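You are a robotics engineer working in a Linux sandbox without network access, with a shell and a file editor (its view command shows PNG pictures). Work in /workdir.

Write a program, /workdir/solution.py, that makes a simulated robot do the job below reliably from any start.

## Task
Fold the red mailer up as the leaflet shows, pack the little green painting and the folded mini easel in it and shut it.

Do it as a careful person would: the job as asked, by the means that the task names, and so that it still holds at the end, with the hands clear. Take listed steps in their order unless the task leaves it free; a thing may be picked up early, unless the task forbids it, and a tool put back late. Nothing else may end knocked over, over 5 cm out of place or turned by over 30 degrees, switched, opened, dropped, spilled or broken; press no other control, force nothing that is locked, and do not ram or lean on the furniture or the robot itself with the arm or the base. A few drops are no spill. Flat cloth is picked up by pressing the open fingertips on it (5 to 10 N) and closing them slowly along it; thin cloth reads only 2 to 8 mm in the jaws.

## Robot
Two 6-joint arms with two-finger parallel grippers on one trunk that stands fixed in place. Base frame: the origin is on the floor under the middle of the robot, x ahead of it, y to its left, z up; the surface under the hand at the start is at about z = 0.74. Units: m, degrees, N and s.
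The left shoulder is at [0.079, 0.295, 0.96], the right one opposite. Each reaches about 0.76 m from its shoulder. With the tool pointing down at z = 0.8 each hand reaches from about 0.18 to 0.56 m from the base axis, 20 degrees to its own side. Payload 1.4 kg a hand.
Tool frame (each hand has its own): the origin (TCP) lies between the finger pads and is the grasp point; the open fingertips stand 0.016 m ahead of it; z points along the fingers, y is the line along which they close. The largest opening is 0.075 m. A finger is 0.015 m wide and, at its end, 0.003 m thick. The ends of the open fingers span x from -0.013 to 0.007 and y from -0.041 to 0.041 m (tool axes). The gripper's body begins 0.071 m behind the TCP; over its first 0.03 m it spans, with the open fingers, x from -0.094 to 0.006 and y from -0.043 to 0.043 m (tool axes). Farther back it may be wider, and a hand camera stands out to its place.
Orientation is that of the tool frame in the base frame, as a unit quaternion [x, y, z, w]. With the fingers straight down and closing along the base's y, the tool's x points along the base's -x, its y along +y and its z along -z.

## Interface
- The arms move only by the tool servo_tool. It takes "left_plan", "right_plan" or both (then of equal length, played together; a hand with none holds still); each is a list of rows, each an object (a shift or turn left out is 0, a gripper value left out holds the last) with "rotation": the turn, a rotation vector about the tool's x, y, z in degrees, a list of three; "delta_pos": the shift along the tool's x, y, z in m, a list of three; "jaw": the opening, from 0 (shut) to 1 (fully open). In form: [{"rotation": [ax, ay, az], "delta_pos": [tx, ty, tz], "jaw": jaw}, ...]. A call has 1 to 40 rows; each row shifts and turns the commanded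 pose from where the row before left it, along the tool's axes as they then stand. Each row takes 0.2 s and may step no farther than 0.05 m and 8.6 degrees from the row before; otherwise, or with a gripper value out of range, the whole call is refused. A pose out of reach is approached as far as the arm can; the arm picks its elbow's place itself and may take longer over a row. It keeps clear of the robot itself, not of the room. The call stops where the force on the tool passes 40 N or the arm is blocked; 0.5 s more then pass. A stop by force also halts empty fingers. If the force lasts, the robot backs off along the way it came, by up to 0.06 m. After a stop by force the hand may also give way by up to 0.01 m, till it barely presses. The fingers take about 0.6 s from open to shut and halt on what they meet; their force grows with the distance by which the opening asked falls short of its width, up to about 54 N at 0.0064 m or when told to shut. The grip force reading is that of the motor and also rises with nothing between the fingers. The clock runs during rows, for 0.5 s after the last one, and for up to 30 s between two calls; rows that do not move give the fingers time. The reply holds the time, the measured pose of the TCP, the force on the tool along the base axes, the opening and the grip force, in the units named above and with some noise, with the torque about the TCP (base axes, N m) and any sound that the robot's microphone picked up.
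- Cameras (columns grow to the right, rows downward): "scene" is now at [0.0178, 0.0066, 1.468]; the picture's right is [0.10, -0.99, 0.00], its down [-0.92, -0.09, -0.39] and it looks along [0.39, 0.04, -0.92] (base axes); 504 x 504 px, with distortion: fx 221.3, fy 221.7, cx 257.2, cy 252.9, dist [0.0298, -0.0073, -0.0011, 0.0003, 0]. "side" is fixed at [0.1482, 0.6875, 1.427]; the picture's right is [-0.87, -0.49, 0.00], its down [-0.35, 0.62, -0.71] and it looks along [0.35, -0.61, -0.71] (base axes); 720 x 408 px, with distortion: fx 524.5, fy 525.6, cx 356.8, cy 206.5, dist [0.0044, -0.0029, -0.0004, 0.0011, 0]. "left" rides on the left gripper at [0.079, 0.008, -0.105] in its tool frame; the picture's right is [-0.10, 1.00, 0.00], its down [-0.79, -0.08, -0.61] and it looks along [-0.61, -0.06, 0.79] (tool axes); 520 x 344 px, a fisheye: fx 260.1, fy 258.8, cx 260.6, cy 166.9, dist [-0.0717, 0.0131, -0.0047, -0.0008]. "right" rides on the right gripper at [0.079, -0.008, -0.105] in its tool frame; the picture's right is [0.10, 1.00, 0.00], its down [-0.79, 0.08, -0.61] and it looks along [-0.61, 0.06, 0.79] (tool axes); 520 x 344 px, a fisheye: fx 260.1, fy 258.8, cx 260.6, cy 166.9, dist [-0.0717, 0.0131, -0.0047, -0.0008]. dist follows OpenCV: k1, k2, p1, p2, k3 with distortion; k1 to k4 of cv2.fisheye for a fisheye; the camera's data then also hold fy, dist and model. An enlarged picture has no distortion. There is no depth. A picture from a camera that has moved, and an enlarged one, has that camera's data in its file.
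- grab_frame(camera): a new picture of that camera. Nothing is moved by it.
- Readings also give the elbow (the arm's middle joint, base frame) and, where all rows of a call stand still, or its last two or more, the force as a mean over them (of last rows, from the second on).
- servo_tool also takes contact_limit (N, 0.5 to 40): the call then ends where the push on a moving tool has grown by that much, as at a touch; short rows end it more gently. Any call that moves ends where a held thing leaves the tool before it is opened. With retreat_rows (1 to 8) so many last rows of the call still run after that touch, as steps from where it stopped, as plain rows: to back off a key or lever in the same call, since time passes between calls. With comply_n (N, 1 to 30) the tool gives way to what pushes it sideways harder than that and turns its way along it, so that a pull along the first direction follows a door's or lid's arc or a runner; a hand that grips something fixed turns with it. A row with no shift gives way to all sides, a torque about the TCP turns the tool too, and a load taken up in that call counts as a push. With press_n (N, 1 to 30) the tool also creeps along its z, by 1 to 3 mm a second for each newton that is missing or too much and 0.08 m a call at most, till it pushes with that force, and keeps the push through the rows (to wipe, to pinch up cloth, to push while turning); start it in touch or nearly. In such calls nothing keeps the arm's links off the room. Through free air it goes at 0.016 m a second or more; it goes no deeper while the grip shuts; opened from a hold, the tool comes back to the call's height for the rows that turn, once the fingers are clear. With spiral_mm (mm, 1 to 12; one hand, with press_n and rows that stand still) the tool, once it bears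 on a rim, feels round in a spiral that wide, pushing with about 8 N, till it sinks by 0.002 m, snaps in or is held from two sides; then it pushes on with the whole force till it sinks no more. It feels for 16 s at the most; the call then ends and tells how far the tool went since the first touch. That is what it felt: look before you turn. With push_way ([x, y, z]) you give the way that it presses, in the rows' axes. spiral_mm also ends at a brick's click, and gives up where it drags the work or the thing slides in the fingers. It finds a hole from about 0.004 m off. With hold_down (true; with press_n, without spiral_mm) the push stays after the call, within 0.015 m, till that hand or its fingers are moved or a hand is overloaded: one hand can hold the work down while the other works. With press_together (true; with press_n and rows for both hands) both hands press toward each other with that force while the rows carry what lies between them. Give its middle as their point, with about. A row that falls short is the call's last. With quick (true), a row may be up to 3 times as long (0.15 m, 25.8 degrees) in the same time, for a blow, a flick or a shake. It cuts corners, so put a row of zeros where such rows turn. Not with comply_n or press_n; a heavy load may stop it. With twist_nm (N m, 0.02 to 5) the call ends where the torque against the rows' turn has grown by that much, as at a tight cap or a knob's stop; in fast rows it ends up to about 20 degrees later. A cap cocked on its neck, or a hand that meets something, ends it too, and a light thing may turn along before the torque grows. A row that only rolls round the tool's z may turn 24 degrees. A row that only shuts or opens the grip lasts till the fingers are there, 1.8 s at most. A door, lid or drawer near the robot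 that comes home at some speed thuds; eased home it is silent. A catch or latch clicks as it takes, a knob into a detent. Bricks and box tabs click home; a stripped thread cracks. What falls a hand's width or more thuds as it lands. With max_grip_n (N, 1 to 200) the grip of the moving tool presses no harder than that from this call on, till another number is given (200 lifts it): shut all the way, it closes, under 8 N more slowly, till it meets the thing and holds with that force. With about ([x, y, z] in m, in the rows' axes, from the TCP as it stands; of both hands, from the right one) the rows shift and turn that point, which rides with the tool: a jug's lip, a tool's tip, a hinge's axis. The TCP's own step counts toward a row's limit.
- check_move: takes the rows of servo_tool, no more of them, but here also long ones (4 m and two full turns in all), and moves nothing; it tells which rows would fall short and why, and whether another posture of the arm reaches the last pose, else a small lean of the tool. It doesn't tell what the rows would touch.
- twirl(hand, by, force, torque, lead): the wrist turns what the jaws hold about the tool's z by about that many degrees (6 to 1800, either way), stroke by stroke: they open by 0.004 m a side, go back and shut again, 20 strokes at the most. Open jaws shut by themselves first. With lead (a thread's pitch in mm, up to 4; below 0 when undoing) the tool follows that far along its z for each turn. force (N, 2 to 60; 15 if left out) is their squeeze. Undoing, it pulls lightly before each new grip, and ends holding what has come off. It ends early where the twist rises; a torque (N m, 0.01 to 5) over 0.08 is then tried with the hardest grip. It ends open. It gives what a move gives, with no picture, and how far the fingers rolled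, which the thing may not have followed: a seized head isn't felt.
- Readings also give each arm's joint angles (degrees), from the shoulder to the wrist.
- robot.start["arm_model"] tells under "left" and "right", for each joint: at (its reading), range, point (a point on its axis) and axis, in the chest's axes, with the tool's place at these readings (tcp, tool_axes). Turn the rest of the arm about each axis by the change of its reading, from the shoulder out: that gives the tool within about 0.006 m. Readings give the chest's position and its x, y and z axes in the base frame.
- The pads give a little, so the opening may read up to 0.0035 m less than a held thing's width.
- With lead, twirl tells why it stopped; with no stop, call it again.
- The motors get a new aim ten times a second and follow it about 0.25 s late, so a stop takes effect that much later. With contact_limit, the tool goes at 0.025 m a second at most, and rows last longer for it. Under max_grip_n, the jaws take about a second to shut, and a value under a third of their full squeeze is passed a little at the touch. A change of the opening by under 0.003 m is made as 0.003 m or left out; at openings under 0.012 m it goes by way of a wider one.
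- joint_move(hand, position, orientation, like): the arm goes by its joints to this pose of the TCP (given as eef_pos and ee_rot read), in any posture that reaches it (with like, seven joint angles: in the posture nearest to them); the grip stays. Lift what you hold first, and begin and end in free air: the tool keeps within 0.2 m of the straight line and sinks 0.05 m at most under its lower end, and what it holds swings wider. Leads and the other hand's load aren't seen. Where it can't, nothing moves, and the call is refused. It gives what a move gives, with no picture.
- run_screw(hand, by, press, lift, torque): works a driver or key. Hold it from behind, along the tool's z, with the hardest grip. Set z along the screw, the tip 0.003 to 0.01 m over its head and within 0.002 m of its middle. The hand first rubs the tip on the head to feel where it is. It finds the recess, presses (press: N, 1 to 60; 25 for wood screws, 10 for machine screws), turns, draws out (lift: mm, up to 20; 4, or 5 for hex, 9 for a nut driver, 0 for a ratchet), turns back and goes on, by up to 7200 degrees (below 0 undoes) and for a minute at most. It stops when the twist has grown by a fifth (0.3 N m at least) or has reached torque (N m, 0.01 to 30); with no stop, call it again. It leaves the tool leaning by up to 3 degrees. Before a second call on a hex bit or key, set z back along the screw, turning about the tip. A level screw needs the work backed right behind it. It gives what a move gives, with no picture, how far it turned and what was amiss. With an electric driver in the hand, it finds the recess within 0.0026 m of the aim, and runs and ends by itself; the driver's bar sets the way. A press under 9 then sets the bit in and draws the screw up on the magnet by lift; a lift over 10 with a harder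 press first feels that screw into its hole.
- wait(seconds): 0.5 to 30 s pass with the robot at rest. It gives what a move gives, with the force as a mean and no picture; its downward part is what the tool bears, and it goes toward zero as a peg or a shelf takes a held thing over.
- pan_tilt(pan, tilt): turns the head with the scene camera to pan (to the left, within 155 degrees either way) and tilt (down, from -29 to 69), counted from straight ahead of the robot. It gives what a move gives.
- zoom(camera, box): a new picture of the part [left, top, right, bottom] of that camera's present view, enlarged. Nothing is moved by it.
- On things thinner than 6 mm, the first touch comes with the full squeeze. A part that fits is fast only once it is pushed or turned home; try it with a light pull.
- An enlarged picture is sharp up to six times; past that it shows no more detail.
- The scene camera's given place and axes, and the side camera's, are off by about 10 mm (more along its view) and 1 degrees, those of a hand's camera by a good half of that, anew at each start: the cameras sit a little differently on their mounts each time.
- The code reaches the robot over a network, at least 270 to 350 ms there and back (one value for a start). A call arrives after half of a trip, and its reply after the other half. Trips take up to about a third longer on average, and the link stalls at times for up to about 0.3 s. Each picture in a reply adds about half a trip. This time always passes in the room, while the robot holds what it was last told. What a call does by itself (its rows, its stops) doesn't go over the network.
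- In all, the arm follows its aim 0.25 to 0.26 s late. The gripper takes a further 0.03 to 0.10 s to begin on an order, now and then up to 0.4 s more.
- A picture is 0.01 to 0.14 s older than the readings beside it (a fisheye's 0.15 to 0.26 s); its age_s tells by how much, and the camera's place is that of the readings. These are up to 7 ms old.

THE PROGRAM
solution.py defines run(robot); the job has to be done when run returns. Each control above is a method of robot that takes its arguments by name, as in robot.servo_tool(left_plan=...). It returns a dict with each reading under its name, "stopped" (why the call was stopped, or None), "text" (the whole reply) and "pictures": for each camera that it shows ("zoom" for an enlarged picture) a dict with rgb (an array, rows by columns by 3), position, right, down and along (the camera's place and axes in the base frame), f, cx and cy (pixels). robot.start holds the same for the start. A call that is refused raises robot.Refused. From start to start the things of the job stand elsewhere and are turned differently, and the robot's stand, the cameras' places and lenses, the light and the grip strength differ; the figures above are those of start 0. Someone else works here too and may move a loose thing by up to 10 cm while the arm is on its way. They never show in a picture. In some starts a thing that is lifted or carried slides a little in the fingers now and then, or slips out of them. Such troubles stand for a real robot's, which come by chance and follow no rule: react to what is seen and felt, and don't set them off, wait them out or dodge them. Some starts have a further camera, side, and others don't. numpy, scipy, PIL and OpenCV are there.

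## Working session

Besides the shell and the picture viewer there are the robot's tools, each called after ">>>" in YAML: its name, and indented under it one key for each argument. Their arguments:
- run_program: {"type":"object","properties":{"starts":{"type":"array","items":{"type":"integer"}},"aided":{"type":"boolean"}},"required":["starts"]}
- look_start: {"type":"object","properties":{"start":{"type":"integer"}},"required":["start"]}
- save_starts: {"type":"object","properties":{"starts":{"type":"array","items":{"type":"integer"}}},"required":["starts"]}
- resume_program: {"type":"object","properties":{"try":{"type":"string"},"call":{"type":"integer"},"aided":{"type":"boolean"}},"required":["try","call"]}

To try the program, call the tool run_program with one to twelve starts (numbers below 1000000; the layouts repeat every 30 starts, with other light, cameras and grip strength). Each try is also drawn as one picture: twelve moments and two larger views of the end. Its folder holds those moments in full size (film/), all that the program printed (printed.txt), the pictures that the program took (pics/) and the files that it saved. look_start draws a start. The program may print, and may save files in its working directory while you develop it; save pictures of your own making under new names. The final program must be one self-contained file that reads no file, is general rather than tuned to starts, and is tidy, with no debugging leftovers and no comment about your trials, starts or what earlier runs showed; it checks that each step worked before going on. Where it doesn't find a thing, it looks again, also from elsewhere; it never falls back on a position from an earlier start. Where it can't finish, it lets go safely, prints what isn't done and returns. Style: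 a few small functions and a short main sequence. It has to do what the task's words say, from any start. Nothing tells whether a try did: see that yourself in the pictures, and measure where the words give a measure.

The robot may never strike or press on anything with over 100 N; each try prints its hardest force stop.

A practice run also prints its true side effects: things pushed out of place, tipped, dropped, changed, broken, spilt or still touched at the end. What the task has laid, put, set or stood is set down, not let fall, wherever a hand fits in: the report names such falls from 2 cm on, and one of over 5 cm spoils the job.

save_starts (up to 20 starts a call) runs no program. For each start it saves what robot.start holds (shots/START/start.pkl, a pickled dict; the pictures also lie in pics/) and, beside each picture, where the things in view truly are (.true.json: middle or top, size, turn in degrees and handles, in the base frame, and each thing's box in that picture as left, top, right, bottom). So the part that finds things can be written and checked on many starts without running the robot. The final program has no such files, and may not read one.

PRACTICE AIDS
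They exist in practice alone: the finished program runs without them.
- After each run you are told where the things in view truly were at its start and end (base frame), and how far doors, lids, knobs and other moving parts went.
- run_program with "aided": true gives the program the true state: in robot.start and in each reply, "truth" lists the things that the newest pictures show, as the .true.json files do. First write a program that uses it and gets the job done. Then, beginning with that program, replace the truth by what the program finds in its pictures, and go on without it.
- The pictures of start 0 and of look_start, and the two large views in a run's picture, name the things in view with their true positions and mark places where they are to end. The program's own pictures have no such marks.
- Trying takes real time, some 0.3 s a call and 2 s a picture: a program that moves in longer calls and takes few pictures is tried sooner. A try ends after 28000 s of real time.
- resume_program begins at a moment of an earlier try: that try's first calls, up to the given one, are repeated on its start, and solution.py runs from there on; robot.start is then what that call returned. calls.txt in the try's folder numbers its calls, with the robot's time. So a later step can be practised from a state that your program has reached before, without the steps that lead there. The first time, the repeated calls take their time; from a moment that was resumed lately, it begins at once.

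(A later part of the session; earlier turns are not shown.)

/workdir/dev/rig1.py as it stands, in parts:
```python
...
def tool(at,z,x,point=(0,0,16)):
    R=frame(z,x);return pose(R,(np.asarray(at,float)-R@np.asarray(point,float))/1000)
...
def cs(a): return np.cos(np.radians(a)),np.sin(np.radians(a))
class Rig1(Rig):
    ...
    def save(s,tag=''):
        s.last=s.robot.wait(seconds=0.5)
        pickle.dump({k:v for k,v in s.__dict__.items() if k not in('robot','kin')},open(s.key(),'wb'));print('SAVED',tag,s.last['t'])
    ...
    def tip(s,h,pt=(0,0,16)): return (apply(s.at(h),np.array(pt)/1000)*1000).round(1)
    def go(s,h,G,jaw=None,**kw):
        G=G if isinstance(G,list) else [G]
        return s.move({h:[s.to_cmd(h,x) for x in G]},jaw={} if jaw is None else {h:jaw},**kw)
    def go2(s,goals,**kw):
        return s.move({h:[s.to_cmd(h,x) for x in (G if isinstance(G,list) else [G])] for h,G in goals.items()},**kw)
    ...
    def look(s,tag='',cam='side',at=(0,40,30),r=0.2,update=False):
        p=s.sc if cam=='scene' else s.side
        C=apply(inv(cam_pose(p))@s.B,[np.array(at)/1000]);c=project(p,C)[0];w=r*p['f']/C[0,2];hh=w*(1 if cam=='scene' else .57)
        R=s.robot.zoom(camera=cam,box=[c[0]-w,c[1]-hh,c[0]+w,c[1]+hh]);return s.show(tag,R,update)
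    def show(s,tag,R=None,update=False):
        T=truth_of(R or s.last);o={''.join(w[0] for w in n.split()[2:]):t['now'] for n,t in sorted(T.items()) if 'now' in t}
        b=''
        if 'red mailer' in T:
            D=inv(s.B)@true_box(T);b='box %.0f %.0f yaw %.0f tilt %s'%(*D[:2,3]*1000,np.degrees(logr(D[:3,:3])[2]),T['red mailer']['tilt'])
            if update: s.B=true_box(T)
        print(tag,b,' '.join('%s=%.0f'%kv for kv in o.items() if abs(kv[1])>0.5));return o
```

>>> resume_program:
  try: "009_start14"
  call: 28
  aided: true

```text
start 14: the program ran to its end; ended at 123 s after 31 calls; force stops 2, the hardest at 52 N; side effects: none; picture: runs/018_start14/film.png
truly, at the start (base frame, m): red mailer middle [0.397, 0.016, 0.741], turned -98.0 degrees; little green painting middle [0.405, -0.271, 0.748], turned 179.0 degrees; red mailer inside top [0.401, 0.016, 0.743], turned -98.0 degrees; folded mini easel middle [0.51, -0.235, 0.749], turned -61.0 degrees; drain hopper middle [0.335, 0.54, 0.765], turned -90.0 degrees; red mailer right inner wall middle [0.37, -0.165, 0.741], turned to 0.0 degrees (shut 90.0, open 0.0); catch beaker middle [0.335, 0.315, 0.775], turned -90.0 degrees; red mailer right wall top middle [0.375, -0.133, 0.741], turned to 0.0 degrees (shut 90.0, open 0.0); thumb nut middle [0.431, 0.315, 0.757], turned -90.0 degrees; red mailer right outer wall middle [0.38, -0.1, 0.741], turned to -0.0 degrees (shut 90.0, open 0.0); thumb nut middle [0.483, 0.315, 0.757], turned -90.0 degrees; spacer tube middle [0.529, 0.315, 0.787], turned -90.0 degrees; red mailer right back ear middle [0.465, -0.104, 0.741], turned to 0.0 degrees (shut 90.0, open 0.0); red mailer right front ear middle [0.297, -0.08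, 0.741], turned to -0.0 degrees (shut 90.0, open 0.0); peg board middle [0.505, 0.315, 0.753], turned -90.0 degrees; spacer tube middle [0.579, 0.315, 0.787], turned -90.0 degrees
truly, at the end (base frame, m): red mailer middle [0.4, 0.029, 0.741], turned -99.0 degrees; little green painting middle [0.405, -0.271, 0.748], turned 179.0 degrees; red mailer inside top [0.404, 0.029, 0.743], turned -99.0 degrees; folded mini easel middle [0.51, -0.235, 0.749], turned -61.0 degrees; red mailer left outer wall middle [0.417, 0.146, 0.742], turned to 0.0 degrees (shut 90.0, open 0.0); red mailer right inner wall middle [0.372, -0.152, 0.742], turned to 0.0 degrees (shut 90.0, open 0.0); red mailer front wall middle [0.315, 0.042, 0.742], turned to 0.2 degrees (shut 90.0, open 0.0); red mailer back wall middle [0.485, 0.017, 0.742], turned to 0.0 degrees (shut 90.0, open 0.0); red mailer left front ear middle [0.332, 0.151, 0.742], turned to 0.1 degrees (shut 90.0, open 0.0); red mailer left wall top middle [0.422, 0.179, 0.742], turned to 0.0 degrees (shut 90.0, open 0.0); red mailer left back ear middle [0.5, 0.125, 0.742], turned to 0.1 degrees (shut 90.0, open 0.0); red mailer right wall top middle [0.377, -0.12, 0.742], turned to -0.0 degrees (shut 90.0, open 0.0); red mailer right outer wall middle [0.382, -0.087, 0.742], turned to 0.0 degrees (shut 90.0, open 0.0); red mailer left inner wall middle [0.427, 0.21, 0.742], turned to -0.0 degrees (shut 90.0, open 0.0); red mailer right back ear middle [0.467, -0.092, 0.742], turned to 0.0 degrees (shut 90.0, open 0.0); red mailer right front ear middle [0.299, -0.067, 0.742], turned to 0.2 degrees (shut 90.0, open 0.0)
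truly, parts that move: red mailer right inner wall turns from 90 (shut) to 0 (open) degrees: 0 at the start, -0.2 to 8.6 on the way, 0 at the end; red mailer right wall top turns from 90 (shut) to 0 (open) degrees: 0 at the start, -0.3 to 9.3 on the way, -0 at the end; red mailer right outer wall turns from 90 (shut) to 0 (open) degrees: -0 at the start, -0 to 9 on the way, 0 at the end; red mailer right back ear turns from 90 (shut) to 0 (open) degrees: 0 at the start, 0 to 0 on the way, 0 at the end; red mailer right front ear turns from 90 (shut) to 0 (open) degrees: -0 at the start, -0 to 0.3 on the way, 0.2 at the end; red mailer left inner wall turns from 90 (shut) to 0 (open) degrees: 0 at the start, 0 to 0 on the way, -0 at the end; red mailer left front ear turns from 90 (shut) to 0 (open) degrees: -0 at the start, -0 to 0.1 on the way, 0.1 at the end; red mailer left wall top turns from 90 (shut) to 0 (open) degrees: 0 at the start, 0 to 0 on the way, 0 at the end
a box 0 0 yaw 0 tilt 0 
pre [133.  -76.1   1. ] [-0.1, -7.1, 0.1] box 0 0 yaw 0 tilt 0 
arc [121.4 -75.   18. ] [0.5, -0.6, -1.4] box 0 0 yaw 0 tilt 0 
arc [111.5 -74.5  34.4] [0.5, 0.5, -1.2] box 0 0 yaw 0 tilt 0 
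arc [101.9 -76.2  45.8] [-1.1, -1.1, 0.9] box 0 0 yaw 0 tilt 0 
rel [161.8 -86.1   1.6] [-0.8, -7.6, 10.2] box 0 0 yaw 0 tilt 0 
STOP stopped in row 2 (right hand): the force on the tool passed its limit at 52 N (the readings are from after the stop); the commanded pose is now the measured one
in [157.3 -86.1   3. ] [0.0, -0.4, 0.3] box 0 0 yaw 0 tilt 0 
rel [149.3 -77.   64.1] [0.9, 0.8, -1.3] box 0 0 yaw 0 tilt 0 
w [149.8 -79.   65.9] [0.7, 0.2, -1.3] box 0 0 yaw 0 tilt 0 
a box 0 0 yaw 0 tilt 0 
pre [210.5  -2.2  -0.9] [-2.2, -6.6, 6.8] box 0 0 yaw 0 tilt 0 
arc [201.3   0.2  37.4] [0.3, -4.2, -2.0] box -1 -0 yaw 0 tilt 0 riw=9 row=9 rwt=9
arc [172.3   3.   74.1] [0.5, 0.1, -1.4] box -1 -0 yaw 0 tilt 0 
arc [142.2   2.3 102.7] [-1.8, 0.0, -0.2] box -1 -0 yaw 0 tilt 0 
rel [229.8  -4.3   5.5] [-0.4, 0.5, 0.7] box -1 -0 yaw 0 tilt 0 
STOP stopped in row 9 (right hand): the force on the tool passed its limit at 40 N (the readings are from after the stop); the commanded pose is now the measured one
in [191.   -7.2   3.5] [1.9, -3.9, 6.9] box -14 1 yaw -1 tilt 0 
rel [224.    2.6  64.3] [0.6, 0.2, -0.7] box -14 1 yaw -1 tilt 0 
w [223.1   0.   66. ] [-0.3, -0.8, -1.0] box -14 1 yaw -1 tilt 0 
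SAVED  123.3
```

```bash
cd /workdir; ls; ls dev; cat mk; cat last; wc -l dev/*.py
```

```text
an1.py
an2.py
an3.py
an4.py
an5.py
an6.py
dev
geo.py
last
mk
mont.py
pics
runs
shots
solution.py
start0
summ.py
tmp
base.py
cal0.py
e1.py
e2.py
e3.py
log.py
mock.py
mont.py
rig0.py
rig1.py
vis0.py
#!/bin/sh
cd /workdir; cat dev/base.py dev/vis0.py dev/cal0.py dev/rig0.py dev/rig1.py "$@" > solution.py
#!/bin/sh
# last N [cols] [width]
d=$(ls -d /workdir/runs/* | tail -1); python3 /workdir/dev/mont.py ${2:-3} ${3:-0} $(ls $d/pics/*.png | tail -$1); grep wait $d/calls.txt | tail -4
   75 dev/base.py
   26 dev/cal0.py
   25 dev/e1.py
   30 dev/e2.py
   29 dev/e3.py
    8 dev/log.py
   11 dev/mock.py
   13 dev/mont.py
   34 dev/rig0.py
   69 dev/rig1.py
   40 dev/vis0.py
  360 total
```

```bash
cd /workdir; cat dev/base.py dev/vis0.py dev/cal0.py
```

```text
import numpy as np, cv2, pickle, time
from scipy.spatial.transform import Rotation as Rot
np.set_printoptions(precision=4,suppress=True,linewidth=200)
HANDS=('left','right')
def unit(v):
    v=np.asarray(v,float);return v/np.linalg.norm(v)
def rotv(w):
    return cv2.Rodrigues(np.asarray(w,float))[0]
def logr(R):
    return Rot.from_matrix(R).as_rotvec()
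def turn(axis,deg):
    return rotv(unit(axis)*np.radians(deg))
def pose(R=np.eye(3),p=(0,0,0)):
    T=np.eye(4);T[:3,:3]=R;T[:3,3]=p;return T
def inv(T):
    return pose(T[:3,:3].T,-T[:3,:3].T@T[:3,3])
def apply(T,P):
    return np.asarray(P,float)@T[:3,:3].T+T[:3,3]
def frame(z,x):
    z=unit(z);x=np.array(x,float);x=unit(x-z*(x@z))
    return np.stack([x,np.cross(z,x),z],1)
class Kin:
    def __init__(s,m,chest=(0,0,0.96)):
        k=[0,1,3,4,5,6]
        s.q0=np.radians(np.array(m['at'])[k]);s.lim=np.radians(np.array(m['range'])[k])
        s.pt=np.array(m['point'])[k]+chest;s.ax=np.array([unit(a) for a in np.array(m['axis'])[k]])
        s.T0=pose(Rot.from_matrix(np.array(m['tool_axes']).T).as_matrix(),np.array(m['tcp'])+chest)
    def chain(s,q):
        R=np.eye(3);p=np.zeros(3);A=[];P=[]
        for a,c,d in zip(s.ax,s.pt,q-s.q0):
            A.append(R@a);P.append(R@c+p)
            r=rotv(a*d);p=p+R@(c-r@c);R=R@r
        return pose(R,p)@s.T0,np.array(A),np.array(P)
    def fk(s,q): return s.chain(q)[0]
    def jac(s,q):
        T,A,P=s.chain(q)
        return T,np.vstack([np.cross(A,T[:3,3]-P).T,A.T])
    def ik(s,G,q=None,n=40):
        q=np.radians([0,30,120,30,90,0.]) if q is None else q.copy()
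        for i in range(n):
            T,J=s.jac(q)
            e=np.r_[G[:3,3]-T[:3,3],0.2*logr(G[:3,:3]@T[:3,:3].T)]
            if np.abs(e).max()<2e-5:break
            J[3:]*=0.2
            d=np.linalg.solve(J.T@J+1e-5*np.eye(6),J.T@e)
            q=np.clip(q+d*min(1,0.4/np.abs(d).max()),s.lim[:,0],s.lim[:,1])
        return q,np.linalg.norm(e)
def read_pose(r,h):
    return pose(Rot.from_quat(r[h+'_ee_rot']).as_matrix(),r[h+'_eef_pos'])
def read_q(r,h):
    return np.radians(np.array(r[h+'_joint angles'])[[0,1,3,4,5,6]])
def cam_pose(p):
    return pose(Rot.from_matrix(np.stack([p['right'],p['down'],p['along']],1)).as_matrix(),p['position'])
def project(p,C):
    C=np.atleast_2d(C);z=np.maximum(C[:,2],1e-3);x=C[:,0]/z;y=C[:,1]/z;r2=x*x+y*y
    k=p.get('dist')
    if p.get('model')=='fisheye':
        r=np.sqrt(r2)+1e-12;t=np.arctan(r);t2=t*t
        g=t*(1+t2*(k[0]+t2*(k[1]+t2*(k[2]+t2*k[3]))))/r;x,y=x*g,y*g
    elif k is not None:
        g=1+r2*(k[0]+r2*(k[1]+r2*k[4]))
        x,y=x*g+2*k[2]*x*y+k[3]*(r2+2*x*x),y*g+k[2]*(r2+2*y*y)+2*k[3]*x*y
    return np.stack([x*p['f']+p['cx'],y*p.get('fy',p['f'])+p['cy']],1)
def rays(p,uv):
    uv=np.asarray(uv,float).reshape(-1,1,2)
    K=np.array([[p['f'],0,p['cx']],[0,p.get('fy',p['f']),p['cy']],[0,0,1]])
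    if p.get('model')=='fisheye': n=cv2.fisheye.undistortPoints(uv,K,np.array(p['dist']))
    else: n=cv2.undistortPoints(uv,K,np.array(p.get('dist',np.zeros(5))))
    n=n.reshape(-1,2);return np.c_[n,np.ones(len(n))]
def truth_of(r):
    t=r.get('truth') or []
    if isinstance(t,dict): t=t.get('things',t)
    return {x['name']:x for x in t}
def true_box(T):
    m=T['red mailer'];return pose(turn([0,0,1],m['yaw']),[m['centre'][0],m['centre'][1],0.74])
from scipy.optimize import least_squares
HALF=[(0,278),(50.5,278),(58.9,276.3),(66.1,271.6),(70.8,264.4),(72.5,256),(72.5,225),(77.5,225),(77.5,218),(127,201),(127,165),(117,148),(106,134),(92,122),(77.5,117),
 (85,113.5),(112,112),(137,98),(137,63),(134,59.5),(137,57.3),(147.2,57.3),(147.2,53.5),(210.5,50.5),(210.5,-50.5),(147.2,-53.5),(147.2,-57.3),(137,-57.3),(134,-59.5),(137,-63),(137,-98),(112,-112),(85,-113.5),(85,-115.5),(10.5,-115.5),(7.4,-108),(0,-105)]
def outline(half=HALF,gap=4):
    H=np.array(half,float);V=np.vstack([H,H[-2::-1]*[-1,1]]);P=[];N=[];I=[]
    for k,(a,b) in enumerate(zip(V[:-1],V[1:])):
        L=np.linalg.norm(b-a)
        if L<7.5: continue
        t=(b-a)/L
        for s in np.linspace(3,L-3,max(1,int(L/gap))): P.append([*(a+t*s),0]);N.append([-t[1],t[0],0]);I.append(min(k,len(V)-2-k))
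    return np.array(P)/1000,np.array(N),np.array(I)
def redness(rgb):
    f=rgb.astype(np.float32);return (f[...,0]-f[...,1])
def sample(img,uv):
    return cv2.remap(img,uv[...,0].astype('f4'),uv[...,1].astype('f4'),cv2.INTER_LINEAR,borderMode=cv2.BORDER_REPLICATE)
def edge_matches(pic,C,reach,O):
    P,N,I=O;P=P.copy()
    facing=np.sum((C[:3,3]-P)*N,1)>0
    P[:,2]=np.where(facing,0.0,0.0028)
    W=inv(C);uv=project(pic,apply(W,P));t=project(pic,apply(W,P+1e-4*np.cross(N,[0,0,1])))-uv
    n=np.stack([t[:,1],-t[:,0]],1);n/=np.linalg.norm(n,axis=1)[:,None]+1e-12
    n*=np.sign(np.sum(n*(project(pic,apply(W,P+1e-4*N))-uv),1))[:,None]
    s=np.arange(-reach-3,reach+3.01,0.5)
    rgb=pic['rgb'].astype('f4');H,Wd=rgb.shape[:2]
    c=sample(rgb,uv[:,None]+n[:,None]*s[None,:,None])
    r=(c[...,0]-c[...,1])/(c[...,0]+c[...,1]+10)
    d=r[:,4:-8]-r[:,8:-4];k=d.argmax(1);i=np.arange(len(k))
    inn=r[i,k];out=r[i,k+12]
    seg=r[i[:,None],k[:,None]+np.arange(13)]
    off=s[k]+0.5*(np.clip((seg-out[:,None])/(inn-out+1e-6)[:,None],0,1).sum(1)-0.5)
    ok=(inn>0.25)&(out<0.08)&(c[i,k+12,1]>1.35*c[i,k,1])&(uv[:,0]>4)&(uv[:,0]<Wd-5)&(uv[:,1]>4)&(uv[:,1]<H-5)&(apply(W,P)[:,2]>0.02)
    return P[ok],(uv+n*off[:,None])[ok],n[ok],I[ok],N[ok]
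def wiggle(x): return pose(rotv(x[3:6]),x[:3])
def fit_cam(pic,C,O=outline()):
    for reach in (30,20,10,5,3):
        P,uv,n,I,N=edge_matches(pic,C,reach,O)
        f=lambda x:np.sum((project(pic,apply(inv(C@wiggle(x)),P))-uv)*n,1)
        s=least_squares(lambda x:np.r_[f(x),x*10],np.zeros(6),loss='soft_l1',f_scale=reach/10)
        C=C@wiggle(s.x)
    return C,s.fun[:-6],(P,uv,n,I,N)
TIPS=np.array([[.0052,-.0385,.0155],[.0052,.0385,.0155]])
def find_tips(pics,X):
    """Pixel of each open fingertip: the end of the region that is dark in every picture."""
    p=pics[0];S=np.stack([q['rgb'].max(2) for q in pics]).astype('f4')
    m=np.median(S,0);out=[]
    for t in TIPS:
        uv=project(p,apply(inv(X),[t,t+[-.004,0,-.02]]));d=unit(uv[0]-uv[1])
        g=np.mgrid[-40:40:.25,-40:40:.25][::-1].transpose(1,2,0)+uv[0]
        w=sample(m,g);lo,hi=np.percentile(w,2),np.percentile(w,60)
        n,lab,st,_=cv2.connectedComponentsWithStats((w<(lo+hi)/2).astype('u1'))
        P=g[lab==1+st[1:,4].argmax()];s=P@d
        out.append(P[s>s.max()-1.5].mean(0))
    return np.array(out)
def calibrate(kin,X,shots,B):
    """shots: (q, pic, C in box frame)"""
    tips=find_tips([s[1] for s in shots],X)
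    def res(x):
        M=X@wiggle(x[:6]);o=[]
        for q,pic,C in shots:
            T=inv(B)@wiggle(np.r_[x[12:15],0,0,0])@kin.fk(q+x[6:12]);S=C@inv(M)
            o+=[(S[:3,3]-T[:3,3])*1000,np.degrees(logr(S[:3,:3]@T[:3,:3].T))*4]
        o.append((project(shots[0][1],apply(inv(M),TIPS))-tips).ravel())
        return np.concatenate(o+[x*np.r_[150,150,80,[60]*3,[25]*6,[200]*3]])
    s=least_squares(res,np.zeros(15))
    print('cal',s.x[:3]*1000,np.degrees(s.x[3:12]).round(1),s.x[12:]*1000,'rms',s.fun[:-19].std().round(2),'tips',s.fun[-19:-15].round(1))
    return X@wiggle(s.x[:6]),s.x[6:12],s.x[12:]
```

```bash
cd /workdir; cat dev/rig0.py dev/rig1.py dev/e3.py dev/mock.py
```

```text
class Rig:
    def __init__(s,robot):
        s.robot=robot;s.last=robot.start
        s.kin={h:Kin(robot.start['arm_model'][h]) for h in HANDS}
        s.cmd={h:read_pose(s.last,h) for h in HANDS}
    def jump(s,h,G):
        s.last=s.robot.joint_move(hand=h,position=G[:3,3].tolist(),orientation=Rot.from_matrix(G[:3,:3]).as_quat().tolist())
        s.cmd[h]=G.copy()
    def move(s,goals,step=0.03,deg=8,jaw={},hold=0,**kw):
        goals={h:(g if isinstance(g,list) else [g]) for h,g in goals.items()}
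        rows={h:[] for h in goals}
        for k in range(max(map(len,goals.values()))):
            seg={h:(s.cmd[h],g[min(k,len(g)-1)]) for h,g in goals.items()}
            n=max(max(np.linalg.norm(b[:3,3]-a[:3,3])/step,np.degrees(np.linalg.norm(logr(a[:3,:3].T@b[:3,:3])))/deg) for a,b in seg.values())
            n=max(1,int(np.ceil(n-1e-6)))
            for h,(a,b) in seg.items():
                w=logr(a[:3,:3].T@b[:3,:3])/n
                for i in range(n):
                    R=a[:3,:3]@rotv(w*i)
                    row={'delta_pos':(R.T@(b[:3,3]-a[:3,3])/n).tolist(),'rotation':np.degrees(w).tolist()}
                    if h in jaw: row['jaw']=jaw[h]
                    rows[h].append(row)
                s.cmd[h]=b.copy()
        for h in rows: rows[h]+=[{'delta_pos':[0,0,0]}]*hold
        N=len(next(iter(rows.values())))
        for i in range(0,N,40):
            s.last=s.robot.servo_tool(**{h+'_plan':r[i:i+40] for h,r in rows.items()},**kw)
            if 'out of reach' in s.last['text']: raise RuntimeError([l for l in s.last['text'].split('\n') if 'reach' in l])
            if s.last['stopped']:
                print('STOP',s.last['stopped'])
                for h in rows: s.cmd[h]=read_pose(s.last,h)
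                break
        with open('log.pkl','ab') as f: pickle.dump((dict(s.cmd),s.last),f)
        return s.last
SIGN={'left':-1,'right':1}
def tool(at,z,x,point=(0,0,16)):
    R=frame(z,x);return pose(R,(np.asarray(at,float)-R@np.asarray(point,float))/1000)
def lerp(a,b,t):
    return pose(a[:3,:3]@rotv(t*logr(a[:3,:3].T@b[:3,:3])),a[:3,3]*(1-t)+b[:3,3]*t)
def cs(a): return np.cos(np.radians(a)),np.sin(np.radians(a))
class Rig1(Rig):
    def __init__(s,robot):
        s.robot=robot;s.last=robot.start
        if robot.start['t']>0:
            import glob
            f=min(glob.glob('/workdir/tmp/st_*.pkl'),key=lambda f:abs(float(f.split('_')[1])-s.last['t'])+1000*abs(float(f.split('_')[2][:-4])-s.last['right_eef_pos'][0]))
            s.__dict__.update(pickle.load(open(f,'rb')))
            s.kin={h:Kin(s.model[h]) for h in HANDS};s.resumed=True
        else:
            Rig.__init__(s,robot);s.model=robot.start['arm_model'];s.resumed=False
            s.X={h:inv(read_pose(s.last,h))@cam_pose(s.last['pictures'][h]) for h in HANDS}
            s.M=dict(s.X);s.dq={h:np.zeros(6) for h in HANDS};s.db={h:np.zeros(3) for h in HANDS}
            s.B=true_box(truth_of(robot.start));s.sc=robot.start['pictures']['scene']
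    def key(s): return '/workdir/tmp/st_%s_%s.pkl'%(s.last['t'],s.last['right_eef_pos'][0])
    def save(s,tag=''):
        s.last=s.robot.wait(seconds=0.5)
        pickle.dump({k:v for k,v in s.__dict__.items() if k not in('robot','kin')},open(s.key(),'wb'));print('SAVED',tag,s.last['t'])
    def to_cmd(s,h,G):
        G,F=G if isinstance(G,tuple) else (G,None)
        q,e=s.kin[h].ik(pose(p=-s.db[h])@s.B@G)
        if e>1e-3: print('IK',h,round(e,3),np.degrees(q).round(),G[:3,3]*1000)
        if F is not None:
            T,J=s.kin[h].jac(q);F=s.B[:3,:3]@np.array(F,float)
            q=q+J.T@np.r_[F,np.cross(T[:3,2]*.016,F)]/[450,330,330,20,18,10]
        return s.kin[h].fk(q-s.dq[h])
    def to_box(s,h,T):
        q,_=s.kin[h].ik(T,read_q(s.last,h))
        return inv(s.B)@pose(p=s.db[h])@s.kin[h].fk(q+s.dq[h])
    def at(s,h): return s.to_box(h,read_pose(s.last,h))
    def tip(s,h,pt=(0,0,16)): return (apply(s.at(h),np.array(pt)/1000)*1000).round(1)
    def go(s,h,G,jaw=None,**kw):
        G=G if isinstance(G,list) else [G]
        return s.move({h:[s.to_cmd(h,x) for x in G]},jaw={} if jaw is None else {h:jaw},**kw)
    def go2(s,goals,**kw):
        return s.move({h:[s.to_cmd(h,x) for x in (G if isinstance(G,list) else [G])] for h,G in goals.items()},**kw)
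    def jaw(s,h,v,**kw):
        s.last=s.robot.servo_tool(**{h+'_plan':[{'jaw':v}]},**kw);return s.last[h+'_finger_gap']
    def park(s,*hs):
        s.move({h:pose(frame([0,0,-1],[-1,0,0]),[0.3,-0.33*SIGN[h],0.97]) for h in hs},step=.045)
    def calib(s):
        s.park(*HANDS)
        for h in HANDS:
            k=SIGN[h];shots=[]
            for at,z,x in (([70,0,120],[0,0,-1],[0,-1,0]),([0,80,110],[-.5,.3,-1],[0,-1,0]),([20,0,120],[0,.1,-1],[1,-.3,0]),([60,40,110],[-.5,0,-1],[-1,-1,0]),([0,-30,120],[-.3,.3,-1],[1,.6,0]),([40,70,110],[0,.2,-1],[.5,-1,0])):
                m=np.array([k,1,1]);s.go(h,tool(at*m,z*m,x*m),step=.045,hold=2)
                pic=s.robot.grab_frame(camera=h)['pictures'][h]
                q,_=s.kin[h].ik(cam_pose(pic)@inv(s.X[h]),read_q(s.last,h))
                C,res,_=fit_cam(pic,inv(s.B)@cam_pose(pic))
                if len(res)>80 and np.median(np.abs(res))<.4: shots.append((q,pic,C))
                else: print('bad shot',len(res))
            s.M[h],s.dq[h],s.db[h]=calibrate(s.kin[h],s.X[h],shots,s.B)
            s.park(h)
    def look(s,tag='',cam='side',at=(0,40,30),r=0.2,update=False):
        p=s.sc if cam=='scene' else s.side
        C=apply(inv(cam_pose(p))@s.B,[np.array(at)/1000]);c=project(p,C)[0];w=r*p['f']/C[0,2];hh=w*(1 if cam=='scene' else .57)
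        R=s.robot.zoom(camera=cam,box=[c[0]-w,c[1]-hh,c[0]+w,c[1]+hh]);return s.show(tag,R,update)
    def show(s,tag,R=None,update=False):
        T=truth_of(R or s.last);o={''.join(w[0] for w in n.split()[2:]):t['now'] for n,t in sorted(T.items()) if 'now' in t}
        b=''
        if 'red mailer' in T:
            D=inv(s.B)@true_box(T);b='box %.0f %.0f yaw %.0f tilt %s'%(*D[:2,3]*1000,np.degrees(logr(D[:3,:3])[2]),T['red mailer']['tilt'])
            if update: s.B=true_box(T)
        print(tag,b,' '.join('%s=%.0f'%kv for kv in o.items() if abs(kv[1])>0.5));return o
def run(robot):
    g=Rig1(robot)
    PT=(0,3,16)
    rep=lambda t:g.show(f"{t} {g.tip('right',PT)} {g.last['right_force']}")
    for v,e,h,key in ((-80,137,85,'rfe'),(0,210.5,88.2,'riw')):
        L=lambda z,u=-50:tool([u,v,z],[.6,0,-1],[0,-1,0])
        R=lambda u,z,t=5:tool([u,v,z],[-cs(t)[1],0,-cs(t)[0]],[0,-1,0],PT)
        g.go2({'left':L(30),'right':R(e+6,40)},jaw={'left':0,'right':0});g.go('left',[L(5),(L(2),[0,0,-18])],step=.006)
        g.look('a','scene',(e-30,v,0),.12,update=True)
        g.go('right',[R(e+4,6),(R(e+4,0),[0,0,-6]),(R(e,0),[-11,0,-6])],step=.004);rep('pre')
        A=lambda a,r,t=5:R(h+r*cs(a)[0],r*cs(a)[1],t)
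        for b in (20,40,60):
            g.go('right',[(A(a,e-h),[-6*cs(a)[0],0,-6*cs(a)[1]*.5]) for a in range(b-15,b+1,5)],step=.008);o=rep('arc')
        robot.grab_frame(camera='right')
        g.go('right',[A(55,e-h+15),A(20,e-h+15),A(3,e-h+15,30)]);o=rep('rel')
        r=40
        g.go('right',R(h+r+5,8,40),step=.01);o=rep('in')
        robot.grab_frame(camera='right')
        prev=20
        if o.get(key,0)>5:
          for a in (60,90,120,150):
            g.go('right',[A(x,r,40) for x in np.arange(prev,a+1,10)]);rep(a)
            prev=max(20,a-90)
            g.go('right',[A(x,r,40) for x in np.arange(a,prev-1,-15)]);rep(prev)
            if key=='riw' and a==120: break
        robot.grab_frame(camera='right')
        g.go('right',R(e+10,70,40));rep('rel');g.last=robot.wait(seconds=5);rep('w')
        g.go('left',L(30))
    g.save()
import sys,pickle,json,glob,numpy as np
src=open('/workdir/solution.py').read();ns={};exec(src,ns)
class Mock:
    class Refused(Exception):pass
    def __init__(s,n):
        s.start=pickle.load(open(f'/workdir/shots/{n}/start.pkl','rb'))
        s.start['truth']=json.load(open(f'/workdir/shots/{n}/pics/000_scene.true.json'))['things']
    def __getattr__(s,k): return lambda **kw:s.start
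ns['fit_cam']=lambda p,C:(C,np.zeros(100),0);ns['calibrate']=lambda k,X,s,B:(X,np.zeros(6),np.zeros(3))
ns['print']=lambda *a:print(*a) if str(a[0]).startswith('IK') else None
ns['run'](Mock(int(sys.argv[1])))
```

View /workdir/start0/pics/000_side.png

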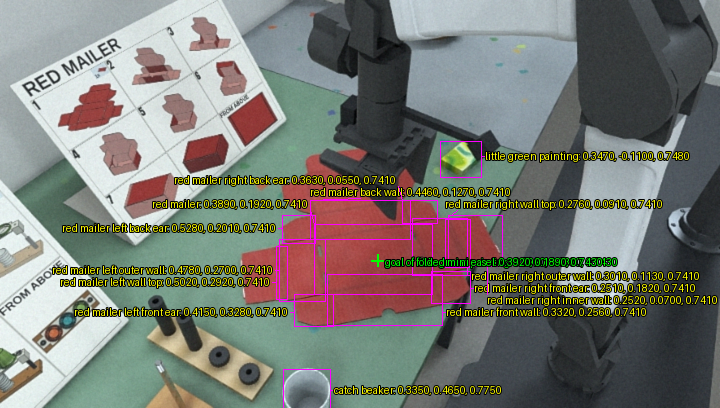

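```bash
cd /workdir; ls runs tmp pics | head -100; cat shots/14/pics/000_scene.true.json | head -150
```

```text
pics:

runs:
003_start0
004_start14
005_start29
006_start29
007_start29
008_start29
009_start14
010_start14
011_start14
012_start14
013_start14
014_start14
015_start14
016_start14
017_start14
018_start14

tmp:
a.png
m0.png
m1.png
st_0.0_0.3586.pkl
st_107.0_0.3689.pkl
st_123.3_0.3645.pkl
st_146.2_0.2571.pkl
st_147.5_0.3065.pkl
st_53.1_0.1151.pkl
st_58.0_0.3015.pkl
st_67.4_0.1146.pkl
st_71.9_0.3015.pkl
st_95.6_0.3719.pkl
st_96.7_0.2541.pkl
{"time_s": 0.0, "things": [{"name": "red mailer", "centre": [0.397, 0.016, 0.741], "size": [0.176, 0.113, 0.003], "yaw": -98.0, "tilt": 0, "foot_top_z": [0.74, 0.743], "box": [188, 270, 246, 310]}, {"name": "little green painting", "centre": [0.405, -0.271, 0.748], "size": [0.052, 0.075, 0.017], "yaw": 179.0, "tilt": 0, "foot_top_z": [0.74, 0.757], "box": [288, 254, 315, 275]}, {"name": "red mailer inside", "top": [0.401, 0.016, 0.743], "size": [0.132, 0.086], "yaw": -98.0}, {"name": "folded mini easel", "centre": [0.51, -0.235, 0.749], "size": [0.048, 0.09, 0.018], "yaw": -61.0, "tilt": 0, "foot_top_z": [0.74, 0.758], "box": [268, 233, 292, 254]}, {"name": "drain hopper", "centre": [0.335, 0.54, 0.765], "size": [0.32, 0.084, 0.05], "yaw": -90.0, "tilt": 0, "foot_top_z": [0.74, 0.79], "box": [-1, 326, 92, 377]}, {"name": "red mailer right inner wall", "centre": [0.37, -0.165, 0.741], "handles": [[0.367, -0.186, 0.741]], "moves": "turns", "axis": [-0.99, 0.14, 0.0], "pivot": [0.374, -0.136, 0.741], "now": 0.0, "shut_open": [90.0, 0.0], "box": [262, 267, 285, 299]}, {"name": "catch beaker", "centre": [0.335, 0.315, 0.775], "size": [0.058, 0.057, 0.07], "yaw": -90.0, "tilt": 0, "foot_top_z": [0.74, 0.81], "box": [92, 317, 126, 344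]}, {"name": "red mailer right wall top", "centre": [0.375, -0.133, 0.741], "moves": "turns", "axis": [-0.99, 0.14, 0.0], "pivot": [0.375, -0.129, 0.741], "now": 0.0, "shut_open": [90.0, 0.0], "box": [260, 269, 267, 299]}, {"name": "thumb nut", "centre": [0.431, 0.315, 0.757], "size": [0.027, 0.027, 0.015], "yaw": -90.0, "tilt": 0, "foot_top_z": [0.75, 0.765], "box": [109, 296, 120, 307]}, {"name": "red mailer right outer wall", "centre": [0.38, -0.1, 0.741], "moves": "turns", "axis": [-0.99, 0.14, 0.0], "pivot": [0.384, -0.071, 0.741], "now": -0.0, "shut_open": [90.0, 0.0], "box": [242, 267, 265, 303]}, {"name": "thumb nut", "centre": [0.483, 0.315, 0.757], "size": [0.027, 0.027, 0.015], "yaw": -90.0, "tilt": 0, "foot_top_z": [0.75, 0.765], "box": [109, 282, 120, 292]}, {"name": "spacer tube", "centre": [0.529, 0.315, 0.787], "size": [0.019, 0.019, 0.075], "yaw": -90.0, "tilt": 0, "foot_top_z": [0.75, 0.825], "box": [101, 260, 120, 278]}, {"name": "red mailer right back ear", "centre": [0.465, -0.104, 0.741], "handles": [[0.458, -0.123, 0.741]], "moves": "turns", "axis": [-0.99, 0.14, 0.0], "pivot": [0.47, -0.08, 0.741], "now": 0.0, "shut_open": [90.0, 0.0], "box": [240, 255, 256, 270]}, {"name": "red mailer right front ear", "centre": [0.297, -0.08, 0.741], "handles": [[0.298, -0.1, 0.741]], "moves": "turns", "axis": [-0.99, 0.14, 0.0], "pivot": [0.299, -0.055, 0.741], "now": -0.0, "shut_open": [90.0, 0.0], "box": [244, 302, 264, 321]}, {"name": "peg board", "centre": [0.505, 0.315, 0.753], "size": [0.05, 0.19, 0.026], "yaw": -90.0, "tilt": 0, "foot_top_z": [0.74, 0.766], "box": [107, 256, 126, 313]}, {"name": "spacer tube", "centre": [0.579, 0.315, 0.787], "size": [0.019, 0.019, 0.075], "yaw": -90.0, "tilt": 0, "foot_top_z": [0.75, 0.825], "box": [102, 247, 120, 265]}]}
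```

```bash
cd /workdir; cat > dev/e4.py <<'E'
def run(robot):
    g=Rig1(robot)
    PT=(0,-3,16)
    rep=lambda t:g.show(f"{t} {g.tip('right',PT)} {g.last['right_force']}")
    u=-30;e=115.5;h=56.5
    L=lambda z:tool([u,85,z],[.45,.1,-1],[-1,.3,0])
    R=lambda v,z,t=0:tool([u,-v,z],[0,cs(t)[1],-cs(t)[0]],[1,0,0],PT)
    g.go2({'left':L(30),'right':R(e+6,40,-8)},jaw={'left':0,'right':0});g.go('left',[L(5),(L(2),[0,0,-18])],step=.006)
    g.look('a','scene',(0,-70,0),.12,update=True)
    g.go('right',[R(e+4,6,-8),(R(e+4,0,-8),[0,0,-7])],step=.004);rep('down')
    g.go('right',[(R(e,0,-8),[0,11,-7])],step=.004);rep('pre')
    A=lambda a,r,t=5:R(h+r*cs(a)[0],r*cs(a)[1],t)
    for b in (20,40,60):
        g.go('right',[(A(a,e-h,-8-a*.2),[0,7*cs(a)[0],-7*cs(a)[1]]) for a in range(b-15,b+1,5)],step=.008);o=rep('arc')
    robot.grab_frame(camera='right')
    g.go('right',[A(60,e-h+15,-20)]);o=rep('rel')
    g.go('right',[A(40,e-h+20,0),A(15,e-h+20,20)]);o=rep('rel')
    r=45
    if o.get('fw',0)>12:
        g.go('right',[A(7,e-h+10,25),A(10,r+5,25)],step=.01);o=rep('in')
        prev=20
        for a in (70,90,110,130,150):
            g.go('right',[A(x,r,25) for x in np.arange(prev,a+1,10)],hold=2);rep(a)
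            prev=max(20,a-70)
            g.go('right',[A(x,r,25) for x in np.arange(a,prev-1,-10)],hold=2);rep(prev)
    robot.grab_frame(camera='right')
    g.go('right',R(e+10,70,20));rep('rel');g.last=robot.wait(seconds=15);rep('w')
    g.go('left',L(30))
    g.save()
E
./mk dev/e4.py; python3 dev/mock.py 14
```

```text
(no output)
```

>>> resume_program:
  try: "009_start14"
  call: 28
  aided: true

```text
start 14: the program crashed; ended at 62 s after 1 calls; force stops 0; side effects: none; picture: runs/019_start14/film.png
truly, at the start (base frame, m): red mailer middle [0.397, 0.016, 0.741], turned -98.0 degrees; little green painting middle [0.405, -0.271, 0.748], turned 179.0 degrees; red mailer inside top [0.401, 0.016, 0.743], turned -98.0 degrees; folded mini easel middle [0.51, -0.235, 0.749], turned -61.0 degrees; drain hopper middle [0.335, 0.54, 0.765], turned -90.0 degrees; red mailer right inner wall middle [0.37, -0.165, 0.741], turned to 0.0 degrees (shut 90.0, open 0.0); catch beaker middle [0.335, 0.315, 0.775], turned -90.0 degrees; red mailer right wall top middle [0.375, -0.133, 0.741], turned to 0.0 degrees (shut 90.0, open 0.0); thumb nut middle [0.431, 0.315, 0.757], turned -90.0 degrees; red mailer right outer wall middle [0.38, -0.1, 0.741], turned to -0.0 degrees (shut 90.0, open 0.0); thumb nut middle [0.483, 0.315, 0.757], turned -90.0 degrees; spacer tube middle [0.529, 0.315, 0.787], turned -90.0 degrees; red mailer right back ear middle [0.465, -0.104, 0.741], turned to 0.0 degrees (shut 90.0, open 0.0); red mailer right front ear middle [0.297, -0.08, 0.741], turned to -0.0 degrees (shut 90.0, open 0.0); peg board middle [0.505, 0.315, 0.753], turned -90.0 degrees; spacer tube middle [0.579, 0.315, 0.787], turned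 -90.0 degrees
truly, at the end (base frame, m): red mailer middle [0.397, 0.016, 0.741], turned -98.0 degrees; little green painting middle [0.405, -0.271, 0.748], turned 179.0 degrees; red mailer inside top [0.401, 0.016, 0.743], turned -98.0 degrees; folded mini easel middle [0.51, -0.235, 0.749], turned -61.0 degrees; red mailer left back ear middle [0.496, 0.113, 0.741], turned to 0.0 degrees (shut 90.0, open 0.0); red mailer left outer wall middle [0.414, 0.133, 0.741], turned to -0.0 degrees (shut 90.0, open 0.0); red mailer front wall middle [0.312, 0.029, 0.741], turned to 0.0 degrees (shut 90.0, open 0.0); red mailer left wall top middle [0.419, 0.166, 0.741], turned to 0.0 degrees (shut 90.0, open 0.0); red mailer right front ear middle [0.297, -0.08, 0.741], turned to -0.0 degrees (shut 90.0, open 0.0); red mailer back wall middle [0.482, 0.004, 0.741], turned to -0.0 degrees (shut 90.0, open 0.0); red mailer left inner wall middle [0.423, 0.198, 0.741], turned to 0.0 degrees (shut 90.0, open 0.0); red mailer left lid wing middle [0.58, 0.089, 0.741], turned to 0.0 degrees (shut 90.0, open 0.0); red mailer left front ear middle [0.329, 0.137, 0.741], turned to -0.0 degrees (shut 90.0, open 0.0); red mailer right outer wall middle [0.38, -0.1, 0.741], turned to -0.0 degrees (shut 90.0, open 0.0); red mailer lid middle [0.565, -0.008, 0.741], turned to -0.0 degrees (shut 90.0, open 0.0); red mailer right wall top middle [0.375, -0.133, 0.741], turned to 0.0 degrees (shut 90.0, open 0.0)
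truly, parts that move: red mailer right inner wall turns from 90 (shut) to 0 (open) degrees: 0 at the start, 0 to 0 on the way, 0 at the end; red mailer right wall top turns from 90 (shut) to 0 (open) degrees: 0 at the start, 0 to 0 on the way, 0 at the end; red mailer right outer wall turns from 90 (shut) to 0 (open) degrees: -0 at the start, -0 to -0 on the way, -0 at the end; red mailer right back ear turns from 90 (shut) to 0 (open) degrees: 0 at the start, 0 to 0 on the way, 0 at the end; red mailer right front ear turns from 90 (shut) to 0 (open) degrees: -0 at the start, -0 to -0 on the way, -0 at the end; red mailer left inner wall turns from 90 (shut) to 0 (open) degrees: 0 at the start, 0 to 0 on the way, 0 at the end; red mailer left front ear turns from 90 (shut) to 0 (open) degrees: -0 at the start, -0 to -0 on the way, -0 at the end; red mailer left wall top turns from 90 (shut) to 0 (open) degrees: 0 at the start, 0 to 0 on the way, 0 at the end
Traceback (most recent call last):
  File "solution.py", line 252, in run
    g.go2({'left':L(30),'right':R(e+6,40,-8)},jaw={'left':0,'right':0});g.go('left',[L(5),(L(2),[0,0,-18])],step=.006)
    ~~~~~^^^^^^^^^^^^^^^^^^^^^^^^^^^^^^^^^^^^^^^^^^^^^^^^^^^^^^^^^^^^^^
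  File "solution.py", line 216, in go2
    return s.move({h:[s.to_cmd(h,x) for x in (G if isinstance(G,list) else [G])] for h,G in goals.items()},**kw)
           ~~~~~~^^^^^^^^^^^^^^^^^^^^^^^^^^^^^^^^^^^^^^^^^^^^^^^^^^^^^^^^^^^^^^^^^^^^^^^^^^^^^^^^^^^^^^^^^^^^^^^
  File "solution.py", line 169, in move
    if 'out of reach' in s.last['text']: raise RuntimeError([l for l in s.last['text'].split('\n') if 'reach' in l])
                                         ^^^^^^^^^^^^^^^^^^^^^^^^^^^^^^^^^^^^^^^^^^^^^^^^^^^^^^^^^^^^^^^^^^^^^^^^^^^
RuntimeError: ['left hand out of reach, approached as far as the arm can: row 14 (row 14: the arm would meet the other arm; short by 0.015 m and 5.0 degrees)', 'right hand out of reach, approached as far as the arm can: row 14 (row 14: the arm would meet the other arm; short by 0.024 m and 4.0 degrees)']
```

```bash
cd /workdir; sed -i 's/tool(\[u,85,z\],\[.45,.1,-1\],\[-1,.3,0\])/tool([u,50,z],[.5,-.29,-1],[.5,-.3,0])/' dev/e4.py
./mk dev/e4.py; python3 dev/mock.py 14
```

```text
(no output)
```

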